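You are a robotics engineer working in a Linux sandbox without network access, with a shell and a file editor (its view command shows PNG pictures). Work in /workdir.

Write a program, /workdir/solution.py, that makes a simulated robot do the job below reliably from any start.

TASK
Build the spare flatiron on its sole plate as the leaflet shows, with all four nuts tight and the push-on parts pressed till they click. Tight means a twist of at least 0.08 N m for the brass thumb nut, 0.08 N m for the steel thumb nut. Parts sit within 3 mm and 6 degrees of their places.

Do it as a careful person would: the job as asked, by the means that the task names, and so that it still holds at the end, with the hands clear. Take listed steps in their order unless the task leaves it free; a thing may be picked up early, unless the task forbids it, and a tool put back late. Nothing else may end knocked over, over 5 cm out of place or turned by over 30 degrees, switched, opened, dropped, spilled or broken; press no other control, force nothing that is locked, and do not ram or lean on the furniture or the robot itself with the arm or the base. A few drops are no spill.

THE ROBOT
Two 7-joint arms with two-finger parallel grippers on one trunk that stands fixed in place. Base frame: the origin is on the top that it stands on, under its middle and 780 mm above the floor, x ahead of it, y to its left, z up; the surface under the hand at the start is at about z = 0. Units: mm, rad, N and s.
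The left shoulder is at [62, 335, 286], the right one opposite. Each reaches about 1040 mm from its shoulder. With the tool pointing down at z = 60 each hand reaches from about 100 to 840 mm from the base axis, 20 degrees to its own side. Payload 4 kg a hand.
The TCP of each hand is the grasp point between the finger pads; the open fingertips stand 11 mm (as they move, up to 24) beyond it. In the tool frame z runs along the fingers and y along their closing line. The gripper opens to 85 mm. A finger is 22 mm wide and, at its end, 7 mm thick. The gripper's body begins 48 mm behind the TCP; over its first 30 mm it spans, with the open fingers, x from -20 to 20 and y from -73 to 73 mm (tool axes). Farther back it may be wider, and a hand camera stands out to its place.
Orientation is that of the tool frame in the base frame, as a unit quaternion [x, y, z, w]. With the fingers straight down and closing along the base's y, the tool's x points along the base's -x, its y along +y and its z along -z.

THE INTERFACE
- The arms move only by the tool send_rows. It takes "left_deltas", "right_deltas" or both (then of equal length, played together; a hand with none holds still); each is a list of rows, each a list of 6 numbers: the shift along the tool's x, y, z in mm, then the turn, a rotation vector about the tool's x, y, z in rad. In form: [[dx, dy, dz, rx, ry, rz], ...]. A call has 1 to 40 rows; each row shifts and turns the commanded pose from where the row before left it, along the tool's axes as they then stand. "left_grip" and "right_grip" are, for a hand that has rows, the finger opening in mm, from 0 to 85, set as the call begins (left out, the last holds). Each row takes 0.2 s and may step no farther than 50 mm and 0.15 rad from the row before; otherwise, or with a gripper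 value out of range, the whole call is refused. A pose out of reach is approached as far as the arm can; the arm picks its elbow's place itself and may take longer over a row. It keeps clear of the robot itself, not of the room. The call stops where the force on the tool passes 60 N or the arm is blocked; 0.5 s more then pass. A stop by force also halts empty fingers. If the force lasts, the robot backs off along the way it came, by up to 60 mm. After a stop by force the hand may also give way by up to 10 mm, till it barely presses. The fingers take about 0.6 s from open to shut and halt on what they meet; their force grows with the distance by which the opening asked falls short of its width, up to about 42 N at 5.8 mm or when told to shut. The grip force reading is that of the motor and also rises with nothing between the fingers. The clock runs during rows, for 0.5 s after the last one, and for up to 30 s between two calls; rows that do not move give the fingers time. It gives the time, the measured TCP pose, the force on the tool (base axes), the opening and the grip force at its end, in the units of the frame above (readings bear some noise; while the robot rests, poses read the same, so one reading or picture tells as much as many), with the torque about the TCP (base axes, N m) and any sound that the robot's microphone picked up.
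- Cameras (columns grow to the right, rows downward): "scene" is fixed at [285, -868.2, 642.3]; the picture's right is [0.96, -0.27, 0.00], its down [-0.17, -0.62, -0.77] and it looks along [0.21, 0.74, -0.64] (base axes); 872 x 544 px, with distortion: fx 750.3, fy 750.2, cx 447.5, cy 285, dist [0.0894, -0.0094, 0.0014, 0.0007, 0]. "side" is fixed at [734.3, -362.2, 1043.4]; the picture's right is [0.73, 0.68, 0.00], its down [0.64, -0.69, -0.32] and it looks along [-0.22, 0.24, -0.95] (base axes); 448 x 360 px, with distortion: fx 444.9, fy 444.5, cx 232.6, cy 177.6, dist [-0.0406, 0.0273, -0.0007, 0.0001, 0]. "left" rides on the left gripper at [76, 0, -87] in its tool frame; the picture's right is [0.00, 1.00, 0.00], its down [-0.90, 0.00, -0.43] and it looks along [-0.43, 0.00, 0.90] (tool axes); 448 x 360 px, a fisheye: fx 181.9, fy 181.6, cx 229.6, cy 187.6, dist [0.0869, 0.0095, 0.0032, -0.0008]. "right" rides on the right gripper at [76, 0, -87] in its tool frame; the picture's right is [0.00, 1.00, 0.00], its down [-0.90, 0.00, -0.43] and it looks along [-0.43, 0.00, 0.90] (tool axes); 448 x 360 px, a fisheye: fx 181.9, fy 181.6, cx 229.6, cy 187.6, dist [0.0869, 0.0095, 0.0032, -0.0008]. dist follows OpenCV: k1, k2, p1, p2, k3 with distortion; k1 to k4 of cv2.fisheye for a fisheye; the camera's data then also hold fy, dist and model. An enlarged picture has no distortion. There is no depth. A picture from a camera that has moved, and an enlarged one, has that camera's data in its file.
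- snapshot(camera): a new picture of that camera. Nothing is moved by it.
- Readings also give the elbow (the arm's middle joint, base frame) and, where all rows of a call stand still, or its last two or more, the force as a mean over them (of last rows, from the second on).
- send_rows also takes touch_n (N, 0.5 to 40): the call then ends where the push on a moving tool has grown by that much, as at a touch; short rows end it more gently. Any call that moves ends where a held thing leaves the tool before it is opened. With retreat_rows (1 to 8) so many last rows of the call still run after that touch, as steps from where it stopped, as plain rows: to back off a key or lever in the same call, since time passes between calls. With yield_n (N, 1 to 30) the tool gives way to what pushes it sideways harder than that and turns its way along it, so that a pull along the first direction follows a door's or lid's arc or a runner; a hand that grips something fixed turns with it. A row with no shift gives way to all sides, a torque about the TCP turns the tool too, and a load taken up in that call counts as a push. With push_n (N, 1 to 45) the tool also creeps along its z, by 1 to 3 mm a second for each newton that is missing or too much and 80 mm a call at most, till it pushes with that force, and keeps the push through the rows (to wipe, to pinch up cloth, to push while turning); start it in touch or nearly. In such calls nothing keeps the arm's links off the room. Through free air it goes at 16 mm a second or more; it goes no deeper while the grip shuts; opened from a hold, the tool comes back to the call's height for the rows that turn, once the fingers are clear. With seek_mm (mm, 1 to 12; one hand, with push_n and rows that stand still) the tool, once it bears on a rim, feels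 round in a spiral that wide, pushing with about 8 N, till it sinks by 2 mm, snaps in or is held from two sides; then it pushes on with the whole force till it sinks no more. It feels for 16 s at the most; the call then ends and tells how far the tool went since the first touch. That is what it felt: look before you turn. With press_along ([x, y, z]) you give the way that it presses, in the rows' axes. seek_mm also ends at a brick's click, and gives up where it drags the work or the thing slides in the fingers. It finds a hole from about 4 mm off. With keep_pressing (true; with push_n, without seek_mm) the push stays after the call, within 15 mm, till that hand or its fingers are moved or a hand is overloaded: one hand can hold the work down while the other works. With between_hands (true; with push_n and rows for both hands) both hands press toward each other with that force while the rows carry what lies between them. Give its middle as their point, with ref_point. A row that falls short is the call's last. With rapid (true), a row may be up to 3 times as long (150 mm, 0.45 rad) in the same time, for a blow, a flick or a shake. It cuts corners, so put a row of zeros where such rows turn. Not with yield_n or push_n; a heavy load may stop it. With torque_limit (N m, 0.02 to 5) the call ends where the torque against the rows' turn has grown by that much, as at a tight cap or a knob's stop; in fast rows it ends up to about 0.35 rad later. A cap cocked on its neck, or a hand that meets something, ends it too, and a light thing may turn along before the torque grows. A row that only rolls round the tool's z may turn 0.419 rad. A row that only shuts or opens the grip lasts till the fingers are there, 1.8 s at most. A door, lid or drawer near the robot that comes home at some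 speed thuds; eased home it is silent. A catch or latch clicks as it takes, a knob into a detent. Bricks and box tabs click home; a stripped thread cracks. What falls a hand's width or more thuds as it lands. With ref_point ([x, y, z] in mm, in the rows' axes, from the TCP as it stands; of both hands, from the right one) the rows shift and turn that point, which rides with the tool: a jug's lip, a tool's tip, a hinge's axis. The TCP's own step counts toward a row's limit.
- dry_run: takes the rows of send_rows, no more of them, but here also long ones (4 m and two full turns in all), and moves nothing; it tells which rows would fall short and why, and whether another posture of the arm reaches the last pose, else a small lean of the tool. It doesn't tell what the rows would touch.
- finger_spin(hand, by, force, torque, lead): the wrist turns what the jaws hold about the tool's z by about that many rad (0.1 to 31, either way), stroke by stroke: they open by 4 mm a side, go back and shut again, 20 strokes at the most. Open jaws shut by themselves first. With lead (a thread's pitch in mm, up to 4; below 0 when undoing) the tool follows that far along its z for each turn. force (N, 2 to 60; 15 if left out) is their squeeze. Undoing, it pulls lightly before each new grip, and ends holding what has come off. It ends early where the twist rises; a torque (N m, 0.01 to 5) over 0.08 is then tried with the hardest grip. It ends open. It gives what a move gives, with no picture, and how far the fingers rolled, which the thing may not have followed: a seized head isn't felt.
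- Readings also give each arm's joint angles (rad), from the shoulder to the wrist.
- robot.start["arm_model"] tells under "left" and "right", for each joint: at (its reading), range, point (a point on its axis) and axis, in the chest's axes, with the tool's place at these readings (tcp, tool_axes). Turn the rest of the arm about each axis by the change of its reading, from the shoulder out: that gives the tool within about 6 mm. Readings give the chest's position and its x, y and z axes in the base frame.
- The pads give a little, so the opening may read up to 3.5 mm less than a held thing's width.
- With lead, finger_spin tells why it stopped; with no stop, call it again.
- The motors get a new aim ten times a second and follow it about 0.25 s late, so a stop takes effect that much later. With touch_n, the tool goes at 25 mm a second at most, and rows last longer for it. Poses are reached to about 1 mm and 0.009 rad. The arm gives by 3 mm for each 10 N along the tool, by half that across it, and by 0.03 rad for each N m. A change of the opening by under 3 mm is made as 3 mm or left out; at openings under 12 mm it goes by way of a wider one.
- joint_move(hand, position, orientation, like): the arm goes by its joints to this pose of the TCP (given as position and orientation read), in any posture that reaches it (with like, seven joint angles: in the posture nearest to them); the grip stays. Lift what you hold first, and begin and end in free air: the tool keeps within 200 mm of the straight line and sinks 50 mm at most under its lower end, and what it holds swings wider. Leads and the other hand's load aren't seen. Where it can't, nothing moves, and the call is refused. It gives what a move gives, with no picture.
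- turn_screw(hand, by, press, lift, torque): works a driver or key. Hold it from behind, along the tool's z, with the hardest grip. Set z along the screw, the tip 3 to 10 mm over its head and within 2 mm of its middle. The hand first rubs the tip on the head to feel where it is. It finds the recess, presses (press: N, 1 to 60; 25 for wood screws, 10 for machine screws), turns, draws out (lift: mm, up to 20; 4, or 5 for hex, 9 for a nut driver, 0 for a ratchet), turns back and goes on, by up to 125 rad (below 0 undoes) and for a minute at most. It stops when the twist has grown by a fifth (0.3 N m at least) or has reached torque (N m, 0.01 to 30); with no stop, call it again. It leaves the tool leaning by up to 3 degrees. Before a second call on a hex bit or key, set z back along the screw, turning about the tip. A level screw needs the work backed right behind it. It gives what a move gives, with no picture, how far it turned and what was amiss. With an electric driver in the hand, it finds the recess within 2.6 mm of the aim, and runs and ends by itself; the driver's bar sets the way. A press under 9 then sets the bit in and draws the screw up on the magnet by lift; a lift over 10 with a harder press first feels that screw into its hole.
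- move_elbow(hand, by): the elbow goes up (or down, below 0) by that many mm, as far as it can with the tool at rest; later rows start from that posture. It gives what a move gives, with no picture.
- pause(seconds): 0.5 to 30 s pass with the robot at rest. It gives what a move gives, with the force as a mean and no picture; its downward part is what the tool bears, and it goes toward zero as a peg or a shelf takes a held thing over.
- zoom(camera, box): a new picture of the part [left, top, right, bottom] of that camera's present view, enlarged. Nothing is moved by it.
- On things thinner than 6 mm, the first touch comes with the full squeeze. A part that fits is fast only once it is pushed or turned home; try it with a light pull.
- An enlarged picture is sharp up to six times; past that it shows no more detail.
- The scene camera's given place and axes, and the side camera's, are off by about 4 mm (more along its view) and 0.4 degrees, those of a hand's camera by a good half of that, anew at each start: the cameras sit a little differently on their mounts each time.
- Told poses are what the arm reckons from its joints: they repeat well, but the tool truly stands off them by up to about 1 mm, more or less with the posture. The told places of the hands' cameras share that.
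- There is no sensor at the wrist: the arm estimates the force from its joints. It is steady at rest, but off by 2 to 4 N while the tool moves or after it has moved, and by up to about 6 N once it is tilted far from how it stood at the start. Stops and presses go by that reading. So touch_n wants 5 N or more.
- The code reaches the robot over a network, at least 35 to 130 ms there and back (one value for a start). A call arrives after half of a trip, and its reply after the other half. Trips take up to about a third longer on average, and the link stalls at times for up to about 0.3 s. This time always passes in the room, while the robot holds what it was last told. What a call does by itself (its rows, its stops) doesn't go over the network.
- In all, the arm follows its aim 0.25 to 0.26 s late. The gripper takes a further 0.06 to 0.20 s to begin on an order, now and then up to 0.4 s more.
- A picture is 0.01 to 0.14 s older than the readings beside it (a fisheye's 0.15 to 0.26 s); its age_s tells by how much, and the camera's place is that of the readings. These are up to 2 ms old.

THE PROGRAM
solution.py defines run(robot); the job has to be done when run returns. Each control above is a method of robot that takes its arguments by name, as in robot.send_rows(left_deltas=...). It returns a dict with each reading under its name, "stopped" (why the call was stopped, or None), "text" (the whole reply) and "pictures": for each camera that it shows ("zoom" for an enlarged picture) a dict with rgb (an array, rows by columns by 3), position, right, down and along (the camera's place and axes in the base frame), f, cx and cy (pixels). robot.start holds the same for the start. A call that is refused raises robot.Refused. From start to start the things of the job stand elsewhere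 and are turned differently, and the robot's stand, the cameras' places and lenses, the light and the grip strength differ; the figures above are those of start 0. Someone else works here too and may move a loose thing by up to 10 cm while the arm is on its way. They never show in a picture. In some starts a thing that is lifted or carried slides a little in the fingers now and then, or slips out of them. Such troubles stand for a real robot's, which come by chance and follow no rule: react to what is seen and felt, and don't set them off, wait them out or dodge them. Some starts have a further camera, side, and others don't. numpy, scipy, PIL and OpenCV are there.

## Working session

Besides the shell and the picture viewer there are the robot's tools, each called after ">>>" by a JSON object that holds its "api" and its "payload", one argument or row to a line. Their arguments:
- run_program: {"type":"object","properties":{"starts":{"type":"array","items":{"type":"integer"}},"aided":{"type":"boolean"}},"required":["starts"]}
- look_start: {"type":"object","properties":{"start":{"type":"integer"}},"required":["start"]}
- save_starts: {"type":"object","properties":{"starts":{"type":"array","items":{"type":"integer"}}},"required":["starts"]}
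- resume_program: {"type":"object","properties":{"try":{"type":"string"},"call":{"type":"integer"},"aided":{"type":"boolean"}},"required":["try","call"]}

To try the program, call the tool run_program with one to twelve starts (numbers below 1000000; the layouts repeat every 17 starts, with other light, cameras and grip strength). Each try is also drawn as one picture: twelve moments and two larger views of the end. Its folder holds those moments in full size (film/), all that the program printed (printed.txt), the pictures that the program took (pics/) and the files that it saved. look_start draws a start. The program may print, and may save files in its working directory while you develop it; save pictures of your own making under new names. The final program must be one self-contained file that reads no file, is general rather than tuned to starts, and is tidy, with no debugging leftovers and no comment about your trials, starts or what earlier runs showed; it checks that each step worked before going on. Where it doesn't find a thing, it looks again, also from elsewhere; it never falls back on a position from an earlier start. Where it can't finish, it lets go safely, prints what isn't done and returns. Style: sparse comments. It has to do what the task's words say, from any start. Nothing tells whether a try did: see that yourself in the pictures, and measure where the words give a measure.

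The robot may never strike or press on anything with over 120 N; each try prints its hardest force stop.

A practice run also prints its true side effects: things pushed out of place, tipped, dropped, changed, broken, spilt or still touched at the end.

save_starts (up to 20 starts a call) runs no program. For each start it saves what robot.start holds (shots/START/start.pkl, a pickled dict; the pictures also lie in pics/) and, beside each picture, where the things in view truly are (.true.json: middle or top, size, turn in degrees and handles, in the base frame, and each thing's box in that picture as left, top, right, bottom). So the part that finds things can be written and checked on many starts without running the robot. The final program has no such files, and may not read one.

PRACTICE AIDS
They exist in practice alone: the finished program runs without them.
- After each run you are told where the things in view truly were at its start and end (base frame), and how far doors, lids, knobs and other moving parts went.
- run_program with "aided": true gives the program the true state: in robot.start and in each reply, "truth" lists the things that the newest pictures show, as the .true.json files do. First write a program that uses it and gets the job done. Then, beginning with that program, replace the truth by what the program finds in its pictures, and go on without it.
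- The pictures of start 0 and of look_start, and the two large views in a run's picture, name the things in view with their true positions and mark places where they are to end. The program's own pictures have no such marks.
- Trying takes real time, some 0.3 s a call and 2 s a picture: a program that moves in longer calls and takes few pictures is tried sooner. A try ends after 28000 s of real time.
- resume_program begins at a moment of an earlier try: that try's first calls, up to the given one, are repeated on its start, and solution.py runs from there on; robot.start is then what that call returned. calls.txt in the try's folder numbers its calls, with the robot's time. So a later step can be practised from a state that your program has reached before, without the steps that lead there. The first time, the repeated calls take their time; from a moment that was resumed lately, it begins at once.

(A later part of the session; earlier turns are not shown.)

View /workdir/pics/s.png

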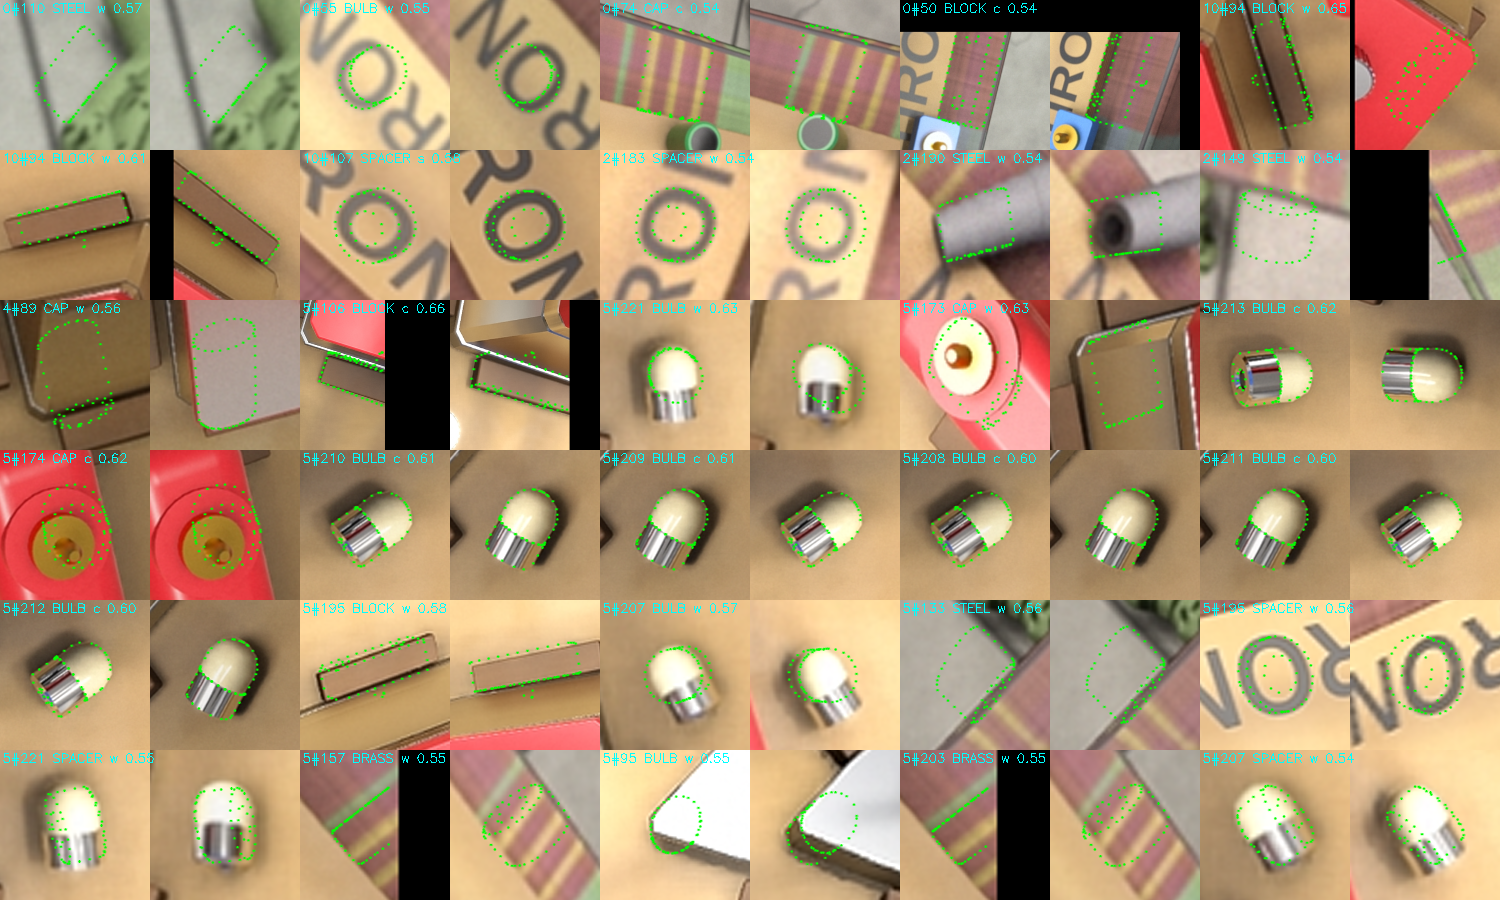

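```bash
cd /workdir && wc -l src/*.py && cat src/a_geom.py src/b_parts.py
```

```text
   222 src/a_geom.py
   218 src/b_parts.py
   161 src/c_view.py
   264 src/d_arm.py
   231 src/e_plan.py
   353 src/f_find.py
   231 src/g_scout.py
   442 src/h_job.py
    17 src/z_run.py
  2139 total
"""Builds the flatiron on its sole plate, in the leaflet's order. Units: mm, rad, N."""
from collections import Counter
from functools import lru_cache, partial

import cv2
import numpy as np
from scipy.spatial import ConvexHull
from scipy.spatial.transform import Rotation

X, Y, Z = np.eye(3)
rad = np.radians


def unit(v):
    v = np.asarray(v, float)
    return v / np.maximum(np.linalg.norm(v, axis=-1, keepdims=True), 1e-12)


def turn(axis, angle=1.0):
    return cv2.Rodrigues(np.asarray(axis, float) * angle)[0]


def rotvec(R):
    return Rotation.from_matrix(R).as_rotvec()


def angle(a, b):
    return np.arccos(np.clip(np.dot(unit(a), unit(b)), -1, 1))


def pose(R=None, p=(0, 0, 0)):
    T = np.eye(4)
    T[:3, 3] = p
    if R is not None:
        T[:3, :3] = R
    return T


def shift(x, y, z):
    return pose(None, (x, y, z))


def inv(T):
    return pose(T[:3, :3].T, -T[:3, :3].T @ T[:3, 3])


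def carry(T, points):
    return np.asarray(points, float) @ T[:3, :3].T + T[:3, 3]


def moved(T, d=(0, 0, 0), w=(0, 0, 0)):
    """T shifted by d and turned by w about its own origin, both in base axes."""
    return pose(turn(w) @ T[:3, :3], T[:3, 3] + d)


def swing(a, b):
    """The smallest rotation that takes direction a to direction b."""
    axis = np.cross(unit(a), unit(b))
    if np.linalg.norm(axis) < 1e-9:
        axis = np.cross(a, X if abs(unit(a)[0]) < 0.9 else Y)
    return turn(unit(axis), angle(a, b))


def downward(yaw):
    c, s = np.cos(yaw), np.sin(yaw)
    return np.array([[c, s, 0], [s, -c, 0], [0, 0, -1.0]])


def heading(v):
    return np.arctan2(v[1], v[0])


def wrap(a):
    return (a + np.pi) % (2 * np.pi) - np.pi


def apart(A, B):
    """Distance and angle between two poses."""
    return np.linalg.norm(A[:3, 3] - B[:3, 3]), np.linalg.norm(rotvec(A[:3, :3].T @ B[:3, :3]))


def carry_all(poses, points):
    return np.einsum('nij,mj->nmi', poses[:, :3, :3], points) + poses[:, None, :3, 3]


def thinned(items, most):
    return items[np.linspace(0, len(items) - 1, min(most, len(items))).round().astype(int)]


def well_spread(points, count):
    """Indices of so many of the points, far from one another."""
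    chosen, gaps = [0], np.inf
    while len(chosen) < count:
        gaps = np.minimum(gaps, np.linalg.norm(points - points[chosen[-1]], axis=1))
        chosen.append(gaps.argmax())
    return chosen


def circle(r, n=32):
    a = np.arange(n) * 2 * np.pi / n
    return r * np.c_[np.cos(a), np.sin(a)]


def oblong(hx, hy, r, n=3):
    points = []
    for k, (sx, sy) in enumerate(((1, 1), (-1, 1), (-1, -1), (1, -1))):
        a = (k + np.linspace(0, 1, n + 1)) * np.pi / 2
        points.append(np.c_[sx * (hx - r) + r * np.cos(a), sy * (hy - r) + r * np.sin(a)])
    return np.vstack(points)


def mirrored(half):
    half = np.array(half, float)
    return np.vstack([half[::-1], half * [1, -1]])


def ring(outline, z):
    return np.c_[outline, np.full(len(outline), float(z))]


class Shape:
    """A body made of convex lofts: its edges, hulls and skin points (a mirror's have no colour)."""

    def __init__(self, step=1.0):
        self.step = step
        self.edges = np.zeros((0, 14))
        self.skin = np.zeros((0, 6))
        self.colours = np.zeros(0, 'U8')
        self.corners = np.zeros((0, 3))
        self.hulls, self.ends = [], []

    def _edge(self, a, b, n1, n2, crease):
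        rows = []
        for a, b, n1, n2, crease in zip(a, b, n1, n2, crease):
            length = np.linalg.norm(b - a)
            k = max(1, int(round(length / self.step)))
            rest = np.r_[unit(b - a), n1, n2, crease, length / k]
            rows.append(np.c_[a + np.outer((np.arange(k) + 0.5) / k, b - a), np.tile(rest, (k, 1))])
        self.edges = np.vstack([self.edges] + rows)

    def _paint(self, points, normals, colour):
        self.skin = np.vstack([self.skin, np.c_[points, np.broadcast_to(normals, points.shape)]])
        self.colours = np.r_[self.colours, [colour] * len(points)]

    def loft(self, rings, colour='', at=np.eye(4), lines=(), sharp=50):
        r = carry(at, np.array(rings))
        hull = np.unique(ConvexHull(r.reshape(-1, 3)).equations.round(4), axis=0)
        bare = (self.skin[:, :3] @ hull[:, :3].T + hull[:, 3]).max(1) > 0.02
        self.skin, self.colours = self.skin[bare], self.colours[bare]
        after = np.roll(r, -1, 1)
        sides = unit(np.cross(after[1:] - r[:-1], r[1:] - after[:-1]))
        up = np.broadcast_to(at[:3, 2], r[:1].shape)
        faces = np.concatenate([-up, sides, up])
        limit = np.cos(rad(sharp))
        for k in range(len(r)):
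            crease = (np.sum(faces[k] * faces[k + 1], 1) < limit) | (k in lines)
            self._edge(r[k], after[k], faces[k], faces[k + 1], crease)
        for k, n in enumerate(sides):
            before = np.roll(n, 1, 0)
            self._edge(r[k], r[k + 1], before, n, np.sum(before * n, 1) < limit)
            height = np.linalg.norm(r[k + 1] - r[k], axis=1).mean()
            for j in range(len(n)):
                width = np.linalg.norm(after[k, j] - r[k, j])
                for s in self._spread(width):
                    t = self._spread(height)[:, None]
                    low, high = (r[i, j] + s * (after[i, j] - r[i, j]) for i in (k, k + 1))
                    self._paint(low + t * (high - low), n[j], colour)
        for k, normal in ((0, -at[:3, 2]), (-1, at[:3, 2])):
            middle = r[k].mean(0)
            rim = np.vstack([a + np.outer(self._spread(np.linalg.norm(b - a)), b - a)
                             for a, b in zip(r[k], after[k])])
            for s in (0.35, 0.6, 0.85):
                self._paint(middle + s * (rim - middle), normal, colour)
        self.corners = np.vstack([self.corners, r.reshape(-1, 3)])
        self.ends.append(len(self.corners))
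        self.hulls.append(hull)
        return self

    def _spread(self, length):
        k = max(1, int(round(length / (2.5 * self.step))))
        return (np.arange(k) + 0.5) / k

    def lathe(self, profile, colour='', at=np.eye(4), lines=(), n=32):
        return self.loft([ring(circle(r, n), z) for r, z in profile], colour, at, lines)

    def prism(self, outline, z0, z1, colour='', at=np.eye(4)):
        return self.loft([ring(outline, z0), ring(outline, z1)], colour, at)

    def mark(self, outline, z, x=0.0, y=0.0, side=1):
        """A line on a level face, such as the rim of a hole."""
        a = ring(np.asarray(outline) + [x, y], z)
        n = np.tile(Z * side, (len(a), 1))
        self._edge(a, np.roll(a, -1, 0), n, n, np.ones(len(a)))
        return self

    def blocks(self, points, eye, margin=-0.25):
        """Which points this body hides from the eye (all in its own frame)."""
        hidden = np.zeros(len(points), bool)
        for hull in self.hulls:
            near = points @ hull[:, :3].T + hull[:, 3] - margin
            far = hull[:, :3] @ eye + hull[:, 3] - margin
            with np.errstate(divide='ignore', invalid='ignore'):
                t = near / (near - far)
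            enter = np.where(near > 0, np.where(far < 0, t, 2), 0).max(1)
            leave = np.where((near <= 0) & (far > 0), t, 1).min(1)
            hidden |= enter < leave
        return hidden

    def distance(self, points):
        return np.min([(points @ hull[:, :3].T + hull[:, 3]).max(1) for hull in self.hulls], 0)

    @property
    def bounds(self):
        return self.corners.min(0), self.corners.max(0)

    def contour(self, eye, most=10 ** 4):
        """Indices of the edges that show from the eye."""
        e = self.edges
        ray = eye - e[:, :3]
        front1, front2 = np.sum(ray * e[:, 6:9], 1) > 0, np.sum(ray * e[:, 9:12], 1) > 0
        k = thinned(np.flatnonzero((front1 != front2) | (front1 & (e[:, 12] > 0))), most)
        return k[~self.blocks(e[k, :3], eye)]


# The iron's frame: origin on top of the sole at its thick post, x toward the tip.
SOLE_LINE = mirrored([(-95.3, 39.6), (-91.6, 43.3), (-30, 43.5), (-15, 43.0), (0, 41.7), (15, 39.25), (30, 35.6),
                      (45, 31.0), (60, 25.35), (75, 18.35), (90, 9.9), (103.4, 1.5)])
PLATE_LINE = mirrored([(-66, 24), (-62, 28), (-30, 28), (-15, 27.7), (0, 26.45), (15, 24.1), (30, 20.75),
                       (45, 16.4), (67, 8.1)])
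DECK_LINE = mirrored([(-91.7, 24.8), (-87.6, 28.9), (-30, 28.95), (-15, 28.75), (0, 27.8), (15, 26.05), (30, 23.5),
                      (45, 20.2), (60, 16.1), (75.8, 10.85)])
SKIRT_LINE = mirrored([(-95, 39), (-91, 43), (-30, 43), (-15, 42.6), (0, 41.3), (15, 38.8), (35, 33.8), (55, 27),
                       (78, 16.5), (102, 1.5)])
PLATE_HOLES = [(56, 0, 3.2), (-56, 0, 3.2), (18, 0, 3.2), (0, 0, 4.2), (-30, 19, 3.7), (-30, -19, 3.7)]
STUDS = [(56, 0, 2.3, 59.6), (-56, 0, 2.3, 59.6), (-30, 19, 2.45, 21.5), (-30, -19, 2.45, 21.5), (0, 0, 2.95, 25),
         (18, 0, 2.0, 26), (-78.5, 13, 1.9, 10), (-78.5, -13, 1.9, 10)]
BOARD_HALF, SOLE_PLACE = np.array([370, 160]), shift(0, 35, 7)
SOLE_THICKNESS, BOARD_THICKNESS, THREAD = 7, 9, 1.0


def with_pin(shape, x, y, r, z0, z1, colour):
    return shape.lathe([(r, z0), (r, z1 - 0.55 * r), (0.62 * r, z1)], colour, shift(x, y, 0), n=16)


def with_holes(shape, z, holes, underneath=()):
    for x, y, r in holes:
        shape.mark(circle(r, 24), z, x, y)
    for x, y, r in underneath:
        shape.mark(circle(r, 24), 0, x, y, -1)
    return shape


def drum(r, h, colour, top=0.0, bottom=0.0, bevel=0.35):
    shape = Shape(0.7).lathe([(r - bevel, 0), (r, bevel), (r, h - bevel), (r - bevel, h)], colour, lines=(1, 2))
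    if top:
        shape.mark(circle(top, 24), h)
    if bottom:
        shape.mark(circle(bottom, 24), 0, side=-1)
    return shape


def make_nut(r, h, colour):
    shape = Shape(0.7).lathe([(r - 0.6, 0), (r + 0.1, 0.7), (r + 0.1, h - 0.7), (r - 0.6, h)], colour, lines=(0, 3))
    return shape.mark(circle(2.82, 24), h).mark(circle(3.85, 24), 0, side=-1)


def make_sole():
    shape = Shape(1.2).prism(SOLE_LINE, -SOLE_THICKNESS, 0, 'metal')
    for x, y, r, h in STUDS:
        with_pin(shape, x, y, r, 0, h, 'metal')
    return shape


def make_fittings():
    """The jig, the rests and the pegs, in the board's frame."""
    blocks = [(6, 29.4, 5, -102.3, 35, 0)]
    blocks += [(27, 6.1, 5, -57.15, 35 + side * 50.4, 0) for side in (1, -1)]
    blocks += [(18, 6.3, 5, 69.45, 35 + side * 28.56, -side * rad(24)) for side in (1, -1)]
    blocks += [(5, 15, 7, x + d, y, 0) for x, y in ((-257.5, 110), (-257.5, 25), (253, 0)) for d in (39.5, -39.5)]
    shape = Shape(2)
    for hx, hy, height, x, y, yaw in blocks:
        shape.prism(oblong(hx, hy, 0.5, 1), 0, height, 'brown', pose(turn(Z, yaw), (x, y, 0)))
    for x, r, height in ((-319, 1.7, 6), (115.5, 2.5, 9)):
        shape.lathe([(r, 0), (r, height)], 'wood', shift(x, -110, 0), n=8)
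    return shape


def make_cover():
    top = DECK_LINE * [0.996, 0.985]
    shape = Shape(1.2).loft([ring(SKIRT_LINE, 0), ring(SKIRT_LINE, 3), ring(top, 34)])
    return with_holes(shape.prism(top, 34, 40, 'metal'), 40, [(56, 0, 3.8), (-56, 0, 3.8), (0, 0, 7.8)])


def make_thermostat():
    shape = Shape(0.7).prism(oblong(19, 9, 2) + [8, 0], 0, 8, 'blue').lathe([(6, 8), (6, 11)], 'brass')
    for side in (1, -1):
        shape.prism(oblong(8.2, 1.75, 0.05, 1) + [17.8, side * 5.77], 8, 8.5, 'brass')
    return with_holes(with_pin(shape, 0, 0, 2.2, 11, 18, 'brass'), 8, [(18, 0, 2.65)], [(0, 0, 3.6), (18, 0, 2.65)])


def make_block():
    shape = with_pin(Shape(0.7).prism(oblong(7.9, 21, 1.8), 0, 12.4, 'brown'), 0, 0, 1.9, 12.4, 19, 'brass')
    holes = [(0, 13, 2.63), (0, -13, 2.63)]
    return with_holes(shape, 12.4, holes, holes)


def make_bulb():
    dome = [(5.95 * np.cos(a), 11.2 + 5.6 * np.sin(a)) for a in np.linspace(0, 1.4, 5)]
    shape = Shape(0.7).lathe([(5.3, 0), (5.85, 0.6), (5.85, 7)]).lathe([(5.95, 7)] + dome, 'white')
    return shape.mark(circle(2.3, 24), 0, side=-1)


def make_sleeve():
    shape = Shape(0.7).lathe([(7.2, 0), (8, 0.8), (8, 14)], 'grey').lathe([(7.35, 14), (5.6, 37.7)], 'grey')
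    shape.edges = shape.edges[np.abs(shape.edges[:, 2] - 14) > 0.01]
    return shape.mark(circle(4.3, 24), 0, side=-1).mark(circle(4.3, 24), 37.7)


def make_handle():
    a = np.linspace(0, np.pi / 2, 4)
    section = [*zip(1 - np.sin(a), 50.3 - 6.3 * np.cos(a)), *zip(1 - np.cos(a), 57.6 + 6.3 * np.sin(a))]
    shape = Shape(1.2).loft([ring(oblong(73.7 - 6.3 * i, 12.1 - 6.3 * i, 6.5 - 6.3 * i), z) for i, z in section], 'red')
    for x in (56, -56):
        shape.lathe([(13.2, 0), (13.2, 13), (10.9, 29), (9.9, 34)], 'red', shift(x, 0, 0))
        shape.lathe([(9.9, 24), (10.9, 29), (11.7, 46), (9.7, 50)], 'red', shift(x, 0, 0))
        shape.mark(circle(9, 24), 0, x, side=-1)
    shape.lathe([(9, 61), (9, 64.8)], 'black', shift(-58, 0, 0)).lathe([(10.45, 61), (10.45, 65)], 'red', shift(54, 0, 0))
    shape.lathe([(6.1, 63.5), (6.1, 68)], 'brass', shift(54, 0, 0))
    return with_pin(with_pin(shape, -58, 0, 2.85, 63, 75.8, 'black'), 54, 0, 1.95, 66, 74, 'brass')


class Hold:
    """A way to pinch a part: the closing line (None: any across its axis) and the patch that the pads meet."""

    def __init__(self, line, width, low, high):
        self.line, self.width = line, width
        spans = [np.linspace(a, b, max(1, int(round(b - a)) + 1)) for a, b in zip(low, high)]
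        self.patch = np.stack(np.meshgrid(*spans), -1).reshape(-1, 3)
        self.middle = self.patch.mean(0)


def round_holds(r, z0, z1, length=0):
    holds = [Hold(None, 2 * r, (0, 0, z0), (0, 0, z1))]
    if length:
        holds.append(Hold(Z, length, (-0.6 * r, -0.6 * r, length / 2), (0.6 * r, 0.6 * r, length / 2)))
    return holds


class Kind:
    """fit: 'loose', 'push' or 'screw'. turns: how many ways round it goes on (0: any).

    socket: the radius of the rim that tells the underside, where both ends have the same outline.
    """

    def __init__(self, name, shape, holds, fit='loose', turns=0, socket=0.0):
        self.name, self.shape, self.holds = name, shape, holds
        self.fit, self.turns, self.socket = fit, turns, socket
        low, high = shape.bounds
        self.middle, self.size = (low + high) / 2, high - low
        self.radius = np.linalg.norm(shape.corners - self.middle, axis=1).max()
        self.large = bool(self.radius > 40)
        points = np.vstack([shape.corners, shape.skin[:, :3]])
        self.balls = np.c_[points, np.zeros(len(points))][well_spread(points, 120 if self.large else 40)]


SOLE = Kind('sole plate', make_sole(), [], turns=1)
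BOARD = Kind('board', Shape(4).prism(oblong(*BOARD_HALF, 0.1, 1), -BOARD_THICKNESS, 0, 'wood'), [], turns=2)
JIG = Kind('fittings', make_fittings(), [], turns=1)
ELEMENT = Kind('heating element', with_holes(Shape(1.2).prism(PLATE_LINE, 0, 4, 'beige'), 4, PLATE_HOLES),
               [Hold(Y, 56, (-33, 0, 0), (-13, 0, 4))], turns=1)
PLATE = Kind('pressure plate', with_holes(Shape(1.2).prism(PLATE_LINE, 0, 7, 'black'), 7, PLATE_HOLES),
             [Hold(Y, 56, (-33, 0, 0), (-13, 0, 7))], turns=1)
BRASS = Kind('brass nut', make_nut(8, 10, 'brass'), round_holds(8, 0.5, 9.5, 10), 'screw', socket=3.85)
STEEL = Kind('steel nut', make_nut(8.5, 12, 'metal'), round_holds(8.5, 0.5, 11.5, 12), 'screw', socket=3.85)
SPACER = Kind('spacer', drum(7.1, 8, 'white', 3.55, 3.55), round_holds(7, 0.5, 7.5, 8))
THERMOSTAT = Kind('thermostat', make_thermostat(),
                  [Hold(Y, 18, (-3, 0, 0), (17, 0, 8)), Hold(X, 38, (8, -7, 0), (8, 7, 8))], turns=1)
SPINDLE = Kind('spindle', with_pin(drum(6, 23, 'yellow'), 0, 0, 2.8, 23, 30, 'metal'),
               round_holds(6, 0.5, 22.5), 'push')
BLOCK = Kind('terminal block', make_block(),
             [Hold(Y, 42, (-6, 0, 0), (6, 0, 12)), Hold(X, 16, (0, -10, 0), (0, 10, 12))], turns=2)
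FUSE = Kind('fuse', drum(6, 13.6, 'green', bottom=2.6).lathe([(4.4, 12), (4.4, 14)]),
            round_holds(6, 0.5, 13.5, 14), 'push', socket=2.6)
COVER = Kind('cover', make_cover(), [Hold(Y, 58, (-33, 0, 34), (-13, 0, 40))], turns=1)
DECK = Kind('deck', with_holes(Shape(1.2).prism(DECK_LINE, 0, 9, 'red'), 9, [(56, 0, 3.45), (-56, 0, 3.45), (0, 0, 7.1)]),
            [Hold(Y, 58, (-33, 0, 0), (-13, 0, 9))], turns=1)
KNOB = Kind('knob', drum(17.9, 12, 'black'), round_holds(18, 0.5, 11.5, 12), 'push', socket=3.6)
HANDLE = Kind('handle', make_handle(),
              [Hold(Y, 24, (-10, 0, 49), (10, 0, 59)), Hold(Z, 20, (-10, -7, 54), (10, 7, 54)),
               Hold(X, 26.4, (56, 0, 0), (56, 0, 14)), Hold(X, 26.4, (-56, 0, 0), (-56, 0, 14))], 'push', turns=1)
BULB = Kind('bulb', make_bulb(), round_holds(6, 0.5, 11), 'push')
SLEEVE = Kind('cord sleeve', make_sleeve(), round_holds(8, 0.5, 14), 'push')
CAP = Kind('lamp cap', drum(9.45, 24.2, 'orange', bottom=7.6), round_holds(9.5, 0.5, 23.5, 24), 'push', socket=7.6)


class Step:
    """A part, the earlier step whose part takes it (None: the sole), and its seat and pin tops in that one's frame."""

    def __init__(self, kind, host, seat, pins):
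        self.kind, self.host, self.seat, self.pins = kind, host, shift(*seat), np.array(pins, float)
        self.rise = self.pins[:, 2].max() - seat[2]


LONG_STUDS = [(56, 0, 59.6), (-56, 0, 59.6)]
LEAFLET = {
    'element': Step(ELEMENT, None, (0, 0, 0), LONG_STUDS),
    'plate': Step(PLATE, None, (0, 0, 4), LONG_STUDS),
    'left brass nut': Step(BRASS, None, (-30, 19, 11), [(-30, 19, 21.5)]),
    'right brass nut': Step(BRASS, None, (-30, -19, 11), [(-30, -19, 21.5)]),
    'spacer': Step(SPACER, None, (0, 0, 11), [(0, 0, 25)]),
    'thermostat': Step(THERMOSTAT, None, (0, 0, 19), [(0, 0, 25), (18, 0, 26)]),
    'spindle': Step(SPINDLE, 'thermostat', (0, 0, 11), [(0, 0, 18)]),
    'block': Step(BLOCK, None, (-78.5, 0, 0), [(-78.5, 13, 10), (-78.5, -13, 10)]),
    'fuse': Step(FUSE, 'block', (0, 0, 12.4), [(0, 0, 19)]),
    'cover': Step(COVER, None, (0, 0, 0), LONG_STUDS),
    'deck': Step(DECK, None, (0, 0, 40), LONG_STUDS),
    'front steel nut': Step(STEEL, None, (56, 0, 49), [(56, 0, 59.6)]),
    'rear steel nut': Step(STEEL, None, (-56, 0, 49), [(-56, 0, 59.6)]),
    'knob': Step(KNOB, 'spindle', (0, 0, 23), [(0, 0, 30)]),
    'handle': Step(HANDLE, 'deck', (0, 0, 9), [(56, 0, 21), (-56, 0, 21)]),
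    'bulb': Step(BULB, 'handle', (54, 0, 68), [(54, 0, 74)]),
    'sleeve': Step(SLEEVE, 'handle', (-58, 0, 64.8), [(-58, 0, 75.8)]),
    'cap': Step(CAP, 'bulb', (0, 0, -3), [(0, 0, 16.8)]),
}


class Body:
    """A thing in the room. score and evidence tell how well pictures bore it out, sure that it needs no closer look."""

    def __init__(self, kind, T):
        self.kind, self.shape, self.pose = kind, kind.shape, T
        self.score, self.evidence, self.sure = 0.0, 0.0, False

    @property
    def middle(self):
        return carry(self.pose, self.kind.middle)

    @property
    def tilt(self):
        return angle(self.pose[:3, 2], Z)
```

```bash
cd /workdir && cat src/c_view.py src/d_arm.py
```

```text
OPPONENT = np.array([[0.33, 0.34, 0.33], [1.0, -1.0, 0.0], [0.45, 0.45, -0.9]], np.float32)
FAINT = 0.02


class View:
    """A picture with its camera's pose and the bodies that may hide things in it."""

    def __init__(self, picture, camera, screens=()):
        self.rgb = picture['rgb']
        self.f, self.cx, self.cy = picture['f'], picture['cx'], picture['cy']
        self.fy, self.dist = picture.get('fy', self.f), picture.get('dist')
        self.fisheye = picture.get('model') == 'fisheye'
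        self.camera, self.screens = camera, list(screens)
        self.cache = {}

    @property
    def eye(self):
        return self.camera[:3, 3]

    def project(self, points):
        q = (np.asarray(points, float) - self.eye) @ self.camera[:3, :3]
        if self.fisheye:
            r = np.maximum(np.hypot(q[..., 0], q[..., 1]), 1e-9)
            a = np.arctan2(r, q[..., 2])
            k = a * np.polyval(np.r_[self.dist[::-1], 1], a * a) / r
        else:
            k = 1 / np.maximum(q[..., 2], 1e-3)
            if self.dist is not None:
                r2 = np.minimum((q[..., 0] ** 2 + q[..., 1] ** 2) * k * k, 2)
                k = k * (1 + self.dist[0] * r2 + self.dist[1] * r2 * r2)
        return np.stack([self.cx + self.f * k * q[..., 0], self.cy + self.fy * k * q[..., 1]], -1)

    def inside(self, uv, border=3):
        h, w = self.rgb.shape[:2]
        return ((uv[..., 0] > border) & (uv[..., 0] < w - 1 - border)
                & (uv[..., 1] > border) & (uv[..., 1] < h - 1 - border))

    def shows(self, points, screens=()):
        seen = self.inside(self.project(points))
        for shape, T, margin in self.screens + list(screens):
            back = inv(T)
            local, eye = carry(back, points[seen]), carry(back, self.eye)
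            low, high = shape.bounds
            rays = local - eye
            t = np.clip(rays @ ((low + high) / 2 - eye) / np.sum(rays * rays, 1), 0, 1)
            near = np.linalg.norm(eye + t[:, None] * rays - (low + high) / 2, axis=1) < np.linalg.norm(high - low) / 2 + 2
            if near.any():
                seen[np.flatnonzero(seen)[near]] = ~shape.blocks(local[near], eye, margin)
        return seen

    def grain(self, point):
        """Millimetres per pixel at the point."""
        ray = point - self.eye
        slant = 1 if self.fisheye else max(unit(ray) @ self.camera[:3, 2], 0.3) ** 1.5
        return np.linalg.norm(ray) * slant / self.f

    @staticmethod
    def pick(image, uv):
        flat = np.clip(uv.reshape(-1, 2), -9, 9000).astype(np.float32)
        n = len(flat)
        flat = np.resize(flat, (n // 512 + 1, 512, 2))
        out = cv2.remap(image, flat, None, cv2.INTER_LINEAR, borderMode=cv2.BORDER_REPLICATE)
        return out.reshape(-1, image.shape[2])[:n].reshape(uv.shape[:-1] + (-1,))

    def tensor(self, blur):
        """Colour gradients as (xx - yy, 2 xy, xx + yy), per blur length."""
        blur = float(2 ** (np.round(2 * np.log2(np.clip(blur, 1, 8))) / 2))
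        if blur not in self.cache:
            tone = cv2.GaussianBlur(self.rgb.astype(np.float32), (0, 0), blur)
            tone = cv2.transform(np.log(tone + 40), OPPONENT)
            gx, gy = (cv2.Sobel(tone, -1, a, b, scale=(blur + 0.5) / 8) for a, b in ((1, 0), (0, 1)))
            xx, yy, xy = (cv2.transform(g, np.ones((1, 3))) for g in (gx * gx, gy * gy, gx * gy))
            self.cache[blur] = cv2.merge([xx - yy, 2 * xy, xx + yy])
        return self.cache[blur]

    def tints(self, points):
        if 'soft' not in self.cache:
            self.cache['soft'] = cv2.GaussianBlur(self.rgb, (0, 0), max(0.8, 0.35 / self.grain(self.subject)))
        return tint(self.pick(self.cache['soft'], self.project(points)) * self.gains)

    def across(self, points, tangents):
        """Directions across edges: in space, and as doubled angles in the picture."""
        normals = unit(np.cross(tangents, points - self.eye))
        t = unit(self.project(points + 0.1 * tangents) - self.project(points))
        return normals, np.c_[t[:, 1] ** 2 - t[:, 0] ** 2, -2 * t[:, 0] * t[:, 1]]

    def feel(self, points, tangents, reach):
        """For each edge point: its normal, the way to the best edge along it, and its strength."""
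        normals, double = self.across(points, tangents)
        grain = self.grain(points.mean(0))
        blur = max(1.0, reach / grain / 9)
        step = blur * grain * 0.7
        k = int(np.ceil(reach / step)) + 1
        s = np.arange(-k, k + 1) * step
        t = self.pick(self.tensor(blur), self.project(points[:, None] + s[:, None] * normals[:, None]))
        aligned = np.sum(t[..., :2] * double[:, None], -1)
        g = np.sqrt(np.maximum(aligned + t[..., 2], 0))
        strength = (np.maximum(aligned, 0) / (t[..., 2] + FAINT ** 2))[:, 1:-1]
        strength = strength * ((g[:, 1:-1] >= g[:, :-2]) & (g[:, 1:-1] > g[:, 2:]))
        merit = strength * np.exp(-(s[1:-1] / reach) ** 2) * (g[:, 1:-1] + 1e-6) ** 0.25
        i, j = np.arange(len(points)), merit.argmax(1)
        a, b, c = g[i, j], g[i, j + 1], g[i, j + 2]
        fine = np.clip((a - c) / np.minimum(a - 2 * b + c, -1e-9) / 2, -0.5, 0.5)
        return normals, s[j + 1] + fine * step, strength[i, j]


def told_camera(picture):
    return pose(np.array([picture[k] for k in ('right', 'down', 'along')]).T, picture['position'])


def tint(rgb):
    """Lightness and two measures of hue."""
    return np.log(np.asarray(rgb, np.float32) + 0.08) @ OPPONENT.T


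def visible_edges(shape, T, view, screens=(), most=400):
    k = shape.contour(carry(inv(T), view.eye))
    k = thinned(k[view.shows(carry(T, shape.edges[k, :3]), screens)], most)
    e = shape.edges[k]
    return carry(T, e[:, :3]), e[:, 3:6] @ T[:3, :3].T, k


def edge_gaps(shape, T, views, reach, screens):
    """Visible edge points, their normals, the gaps to the pictures' edges, and weights."""
    rows = [np.zeros((0, 9))]
    for view in views:
        points, tangents, k = visible_edges(shape, T, view, screens)
        if len(points) > 3:
            grain = view.grain(points.mean(0))
            span = max(reach, 2.5 * grain)
            normals, gaps, strength = view.feel(points, tangents, span)
            weight = strength * np.maximum(0, 1 - (gaps / span / 1.2) ** 2) ** 2
            rows.append(np.c_[points, normals, gaps, weight, shape.edges[k, 13] / (0.15 ** 2 + grain ** 2) / 4])
    rows = np.vstack(rows)
    return rows[:, :3], rows[:, 3:6], rows[:, 6], rows[:, 7], rows[:, 8]


def fit(shape, T, views, reaches, spread, axes=np.eye(3), screens=(), pivot=None, start=None):
    """The pose near T at which the shape's edges meet the pictures'; spread is T's doubt in shift and turn."""
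    pivot = np.mean(shape.bounds, 0) if pivot is None else pivot
    prior, now = 1 / np.square(spread), T if start is None else start
    for reach in reaches:
        points, normals, gaps, weight, worth = edge_gaps(shape, now, views, reach, screens)
        centre = carry(now, pivot)
        J = np.c_[normals @ axes, np.cross(points - centre, normals) @ axes]
        gone = np.r_[(centre - carry(T, pivot)) @ axes, rotvec(now[:3, :3] @ T[:3, :3].T) @ axes]
        d = np.zeros(6)
        for _ in range(4):
            w = weight * worth / (1 + ((gaps - J @ d) / (reach / 3)) ** 2) / max(1, reach)
            d = np.linalg.solve(J.T @ (J * w[:, None]) + np.diag(prior), J.T @ (w * gaps) - prior * gone)
        R = turn(axes @ d[3:]) @ now[:3, :3]
        now = pose(R, centre + axes @ d[:3] - R @ pivot)
    return now


def support(shape, T, views, screens=(), reach=0.5):
    """The share of the shape's visible edges that the pictures bear out."""
    _, _, _, weight, worth = edge_gaps(shape, T, views, reach, screens)
    return float(weight @ worth / worth.sum()) if len(weight) > 10 else 0.0


PITCH = np.arctan2(0.4307, 0.9025)
MOUNT = pose(np.array([Y, [-np.cos(PITCH), 0, -np.sin(PITCH)], [-np.sin(PITCH), 0, np.cos(PITCH)]]).T, (75.7, 0, -86.8))
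PAD_HALF, PAD_THICK, PAD_LENGTH = 11.0, 6.6, 37.5
SWIVELS = rad(np.arange(-60, 61, 15))


class Trouble(Exception):
    """Something went wrong that a fresh look and another try may mend."""


class Hopeless(Exception):
    """The job cannot go on."""


def tip(width):
    """How far the fingertips stand beyond the TCP at this opening."""
    return 11 + np.sqrt(57.27 ** 2 - (width / 2 - 5.78) ** 2) - np.sqrt(57.27 ** 2 - 36.72 ** 2)


@lru_cache(None)
def pads(width):
    """The pads' edges, as the hand's camera sees them."""
    a, r, half = np.linspace(0, np.pi / 2, 5), 4.7, 10.92
    corner = np.c_[half - r + r * np.cos(a), r * np.sin(a) - r]
    outline = np.vstack([[[-half, -PAD_LENGTH], [half, -PAD_LENGTH]], corner, corner[::-1] * [-1, 1]])
    at, inner = pose(turn(X, np.pi / 2), (0, 0, tip(width))), width / 2 + 0.15
    shape = Shape(0.7).prism(outline, -inner - 6.55, -inner, at=at).prism(outline, inner, inner + 6.55, at=at)
    y, z = np.abs(shape.edges[:, 1]), shape.edges[:, 2] - tip(width)
    shape.edges = shape.edges[(z > -30) & ((y < inner + 6.4) | (z > -7))]
    return shape


@lru_cache(None)
def finger_screen(width):
    shape, end = Shape(50), tip(width)
    for side in (1, -1):
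        shape.prism(oblong(11, 3.3, 0.1, 1) + [0, side * (width / 2 + 3.3)], end - 38, end)
        shape.prism(oblong(7.5, 4, 0.1, 1) + [0, side * (width / 2 + 10)], end - 38, end - 6)
        shape.prism(oblong(17, 16, 0.1, 1) + [0, side * (width / 2 + 16)], -80, end - 37)
    return shape.prism(oblong(20, 35, 0.1, 1), -85, -47)


@lru_cache(None)
def gripper_balls(width, shut):
    """Balls (x, y, z, r) that fill the hand at an opening, with the fingers as long as they get at `shut`."""
    h, end = width / 2, tip(width)
    balls = [(x, h + y, tip(shut) - z, 0) for x in np.linspace(-PAD_HALF, PAD_HALF, 5) for y in (0, PAD_THICK)
             for z in (0, 5, 11, 19, 28, 37)]
    balls += [(x, h + 11, end - z, 2.7) for x in (-5, 0, 5) for z in (8.5, 16, 24, 32)]
    heel, pivot = np.array([h + 25.7, end - 51]), np.array([30.6, -83.1])
    knuckle = pivot + 0.556 * turn(Z, rad(-56))[:2, :2] @ (heel - pivot)
    toe, root = np.array([h + 7.8, end - 44.7]), np.array([12.7, -76.6])
    for side in (1, -1):
        balls += [(side * 7, *(heel + t * (knuckle - heel)), 7) for t in (0, 0.33, 0.66, 1)]
        balls += [(side * x, *(toe + t * (root - toe)), 6.5) for t, x in ((0, 8.5), (0.2, 9), (0.4, 13), (0.7, 13))]
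        balls += [(side * 4, *(toe + heel) / 2, 7)]
    balls += [(0, 18, -60, 12), (0, 22, -85, 20), (62, 25, -150, 28)]
    balls += [(x, -y, z, r) for x, y, z, r in balls]
    balls += [(0, 0, -60, 12), (-44, 0, -94, 19), (-44, 0, -108, 19), (81, 0, -98, 22), (0, 0, -130, 42)]
    return np.array(balls + [(0, 0, z, 46) for z in range(-170, -320, -35)])


def zyz(R, bend):
    """Angles about z, y and z that make up R; bend picks the sign of the middle one."""
    return (np.arctan2(bend * R[..., 1, 2], bend * R[..., 0, 2]), bend * np.arccos(np.clip(R[..., 2, 2], -1, 1)),
            np.arctan2(bend * R[..., 2, 1], -bend * R[..., 2, 0]))


class Rig:
    """The robot's calls and its latest readings."""

    def __init__(self, robot):
        self.robot, self.now, self.clicks = robot, robot.start, 0
        self.arms = [Arm(self, side) for side in ('right', 'left')]

    def call(self, name, **args):
        reply = getattr(self.robot, name)(**args)
        trace(name, args, reply)  #dev
        if 'left_position' in reply:
            self.now = reply
        self.clicks += any(word in str(reply.get('heard')) for word in ('snap', 'click'))
        return reply


class Arm:
    def __init__(self, rig, side):
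        self.rig, self.side = rig, side
        start, model = rig.now, rig.now['arm_model'][side]
        joints = np.array(model['point'])
        self.chest = np.array(start['chest axes']).T
        self.shoulder = start['chest position'] + self.chest @ [*joints[0, :2], joints[1, 2]]
        links = np.diff([*joints[1::2], model['tcp']], axis=0)
        self.upper, self.fore, self.hand = np.linalg.norm(links, axis=1)
        self.senses = np.ones(7)
        self.senses[::2] = np.sign(np.sum(np.array(model['axis'])[::2] * [Z, *links], 1))
        self.limits = np.array(model['range'])
        self.aim, self.mount, self.lens = self.pose, MOUNT, start['pictures'][side]

    def reading(self, name):
        return np.array(self.rig.now[f'{self.side}_{name}'])

    @property
    def pose(self):
        return pose(Rotation.from_quat(self.reading('orientation')).as_matrix(), self.reading('position'))

    @property
    def width(self):
        return float(self.reading('width'))

    def solve(self, poses, swivels=SWIVELS):
        """For each pose, swivel and wrist bend: joint angles, their room to the limits, and the elbow and wrist."""
        R = (self.chest.T @ poses[:, :3, :3])[:, None]
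        wrist = ((poses[:, :3, 3] - self.shoulder) @ self.chest)[:, None] - self.hand * R[..., 2]
        d = np.linalg.norm(wrist, axis=-1, keepdims=True)
        line = wrist / d
        across = unit(np.cross(Z, line))
        along = np.minimum((self.upper ** 2 - self.fore ** 2 + d * d) / (2 * d), self.upper - 0.01)
        s = np.asarray(swivels)[..., None]
        elbow = along * line + np.sqrt(self.upper ** 2 - along ** 2) * (np.cos(s) * np.cross(line, across) + np.sin(s) * across)
        u, f = unit(elbow), unit(wrist - elbow)
        n = unit(np.cross(u, f))
        upper, fore = (np.stack([np.cross(n, v), n, v], -1) for v in (u, f))
        a1, a2, a3 = zyz(upper, np.where(upper[..., 2, 0] < 0, 1, -1))
        a4 = np.arccos(np.clip(np.sum(u * f, -1), -1, 1))
        rest = np.swapaxes(fore, -1, -2) @ R @ turn(Z, np.pi)
        q = np.concatenate([np.stack([a1, a2, a3, a4, a5, a6, a7], -1) * self.senses
                            for a5, a6, a7 in (zyz(rest, 1), zyz(rest, -1))], 1)
        room = np.minimum(q - self.limits[:, 0], self.limits[:, 1] - q).min(-1)
        room = np.minimum(room, np.tile(a4, 2) - 0.2)
        room = np.where(d[..., 0] < self.upper + self.fore, room, -1)
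        elbow, wrist = (np.tile(np.broadcast_to(v, u.shape), (1, 2, 1)) @ self.chest.T + self.shoulder for v in (elbow, wrist))
        return q, room, elbow, wrist

    def rows(self, poses, step):
        rows, A = [], self.aim
        for B in poses:
            w, d = rotvec(A[:3, :3].T @ B[:3, :3]), B[:3, 3] - A[:3, 3]
            n = max(1, int(np.ceil(max(np.linalg.norm(d) / step, np.linalg.norm(w) / 0.145) - 1e-6)))
            rows += [[*map(float, d @ A[:3, :3] @ turn(w * i / n) / n), *map(float, w / n)] for i in range(n)]
            A = B
        return rows

    def can_follow(self, poses):
        """Whether the arm, as it stands, can go along these poses."""
        rows, A = [], self.aim
        for B in thinned(np.array(poses), 14):
            rows.append([*map(float, (B[:3, 3] - A[:3, 3]) @ A[:3, :3]), *map(float, rotvec(A[:3, :3].T @ B[:3, :3]))])
            A = B
        return 'short' not in self.rig.call('dry_run', **{f'{self.side}_deltas': rows})['text']

    def move(self, *poses, grip=None, step=45.0, still=0, loaded=False, **options):
        rows = self.rows(poses, step) + [[0.0] * 6] * still
        if grip is not None:
            options[f'{self.side}_grip'] = float(np.clip(grip, 0, 85))
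        pieces = int(np.ceil(len(rows) / 40))
        for k in range(pieces):
            piece = rows[k * len(rows) // pieces:(k + 1) * len(rows) // pieces]
            reply = self.rig.call('send_rows', **{f'{self.side}_deltas': piece}, **options)
            if reply['stopped']:
                break
        self.aim = poses[-1] if poses else self.aim
        if reply['stopped'] or not loaded:
            self.follow(reply['stopped'] or 'push_n' in options)
        return reply

    def follow(self, lost=False):
        """Keep the reckoning of the commanded pose in step with the readings."""
        now = self.pose
        distance, twist = apart(self.aim, now)
        share = 1 if lost or distance > 2 or twist > 0.03 else 0.3
        self.aim = moved(self.aim, share * (now - self.aim)[:3, 3], share * rotvec(now[:3, :3] @ self.aim[:3, :3].T))

    def grip(self, width):
        return self.move(grip=width, still=1)

    def press(self, forces):
        """Pushes down with each force in turn, steering the side load to nothing, till something clicks."""
        rest, zero = self.aim, self.reading('contact_force')
        load, give, clicks = np.zeros(3), 0.33, self.rig.clicks
        slant = -0.14 * unit((rest[:3, 3] - self.shoulder) * [1, 1, 0]) - Z
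        for force in forces:
            depth = np.clip((force - load[2]) * give, 0, 8)
            reply = self.move(moved(self.aim, depth * slant + load * [0.12, 0.12, 0]), step=1.5, still=2, loaded=True)
            load = self.reading('contact_force') - zero
            say('  press', force, load, (self.aim - rest)[:3, 3], (self.pose - rest)[:3, 3], self.width)  #dev
            if self.rig.clicks > clicks or reply['stopped'] or self.pose[2, 3] < rest[2, 3] - 12:
                break
            if load[2] > 8:
                give = np.clip((self.aim - self.pose)[2, 3] / -load[2], 0.15, 0.55)
        self.move(pose(rest[:3, :3], np.r_[rest[:2, 3], self.pose[2, 3]]), step=4, still=1)

    def roll(self, start, by, rate, grip):
        """From the start pose, turns the hand about its own axis once the fingers have moved; gives how far."""
        n = int(np.ceil(abs(by) / rate))
        rows = [[0.0] * 6] + self.rows([start], 5) + [[0.0] * 5 + [float(by / n)]] * n
        reply = self.rig.call('send_rows', **{f'{self.side}_deltas': rows, f'{self.side}_grip': float(grip)})
        self.aim = start @ pose(turn(Z, by))
        self.follow(reply['stopped'])
        if reply['stopped']:
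            raise Trouble(reply['stopped'])
        return by + wrap(rotvec(start[:3, :3].T @ self.pose[:3, :3])[2] - by)

    def raise_elbow(self, height):
        sag = height - self.reading('elbow')[2]
        if sag > 30:
            self.rig.call('move_elbow', hand=self.side, by=float(sag))
            self.follow()

    def swing_to(self, T, like):
        """Goes by the joints, in a posture like the given one or else in any; tells whether it got there."""
        place = dict(position=T[:3, 3].tolist(), orientation=Rotation.from_matrix(T[:3, :3]).as_quat().tolist())
        for posture in (dict(like=like.tolist()), {}):
            try:
                self.rig.call('joint_move', hand=self.side, **place, **posture)
            except self.rig.robot.Refused as error:
                say('REFUSED', self.side, self.reading('position'), self.reading('joint angles'), T[:3, 3], posture and like, error)  #dev
                continue
            self.aim = T
            self.follow()
            return apart(T, self.pose)[0] < 10
        return False

    def look(self, point, radius):
        """An enlarged picture of what lies round the point, or None if it is out of view."""
        lens = View(self.lens, self.pose @ self.mount)
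        middle, half = lens.project(point), max(radius / lens.grain(point), 16)
        if not lens.inside(middle, 8) or angle(point - lens.eye, lens.camera[:3, 2]) > 1.05:
            return None
        box = np.clip(np.r_[middle - half, middle + half], 0, np.tile(lens.rgb.shape[1::-1], 2))
        picture = self.rig.call('zoom', camera=self.side, box=[int(round(b)) for b in box])['pictures']['zoom']
        tool = pose(Rotation.from_matrix((told_camera(picture) @ inv(MOUNT))[:3, :3]).as_matrix(), self.reading('position'))
        view = View(picture, tool @ self.mount, [(finger_screen(round(self.width)), tool, 0.6)])
        view.tool, view.subject = tool, point
        view.width, view.side = self.width, self.side  #dev
        return view

    def calibrate(self):
        """Finds where the camera sits on the hand, from pictures of the fingers."""
        shots = []
        for width in (85, 55, 25):
            self.move(grip=width, still=5)
            for side in (1, -1):
                view = self.look(carry(self.pose, [0, side * (width / 2 + 3), tip(width) - 12]), 24)
                view.screens = []
                shots.append((view, pads(width)))
        gone = np.zeros(6)
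        for reach in (4, 3, 2.5, 2, 1.5, 1, 0.7, 0.5, 0.4, 0.3):
            mount = moved(MOUNT, gone[:3], gone[3:])
            found = []
            for view, shape in shots:
                view.camera = mount
                found.append(edge_gaps(shape, np.eye(4), [view], reach, ()))
            points, normals, gaps, weight, worth = map(np.concatenate, zip(*found))
            J = -np.c_[normals, np.cross(points - mount[:3, 3], normals)]
            prior, d = 1 / np.r_[[5.0] * 3, [0.004 if reach < 1.2 else 1e-4] * 3] ** 2, np.zeros(6)
            for _ in range(4):
                w = weight * worth / (1 + ((gaps - J @ d) / (reach / 3)) ** 2)
                d = np.linalg.solve(J.T @ (J * w[:, None]) + np.diag(prior), J.T @ (w * gaps) - prior * gone)
            gone += d
        self.mount = moved(MOUNT, gone[:3], gone[3:])
        say('calibration', self.side, gone[:3], np.degrees(gone[3:]), weight.mean())  #dev
        return weight.mean() > 0.3
```

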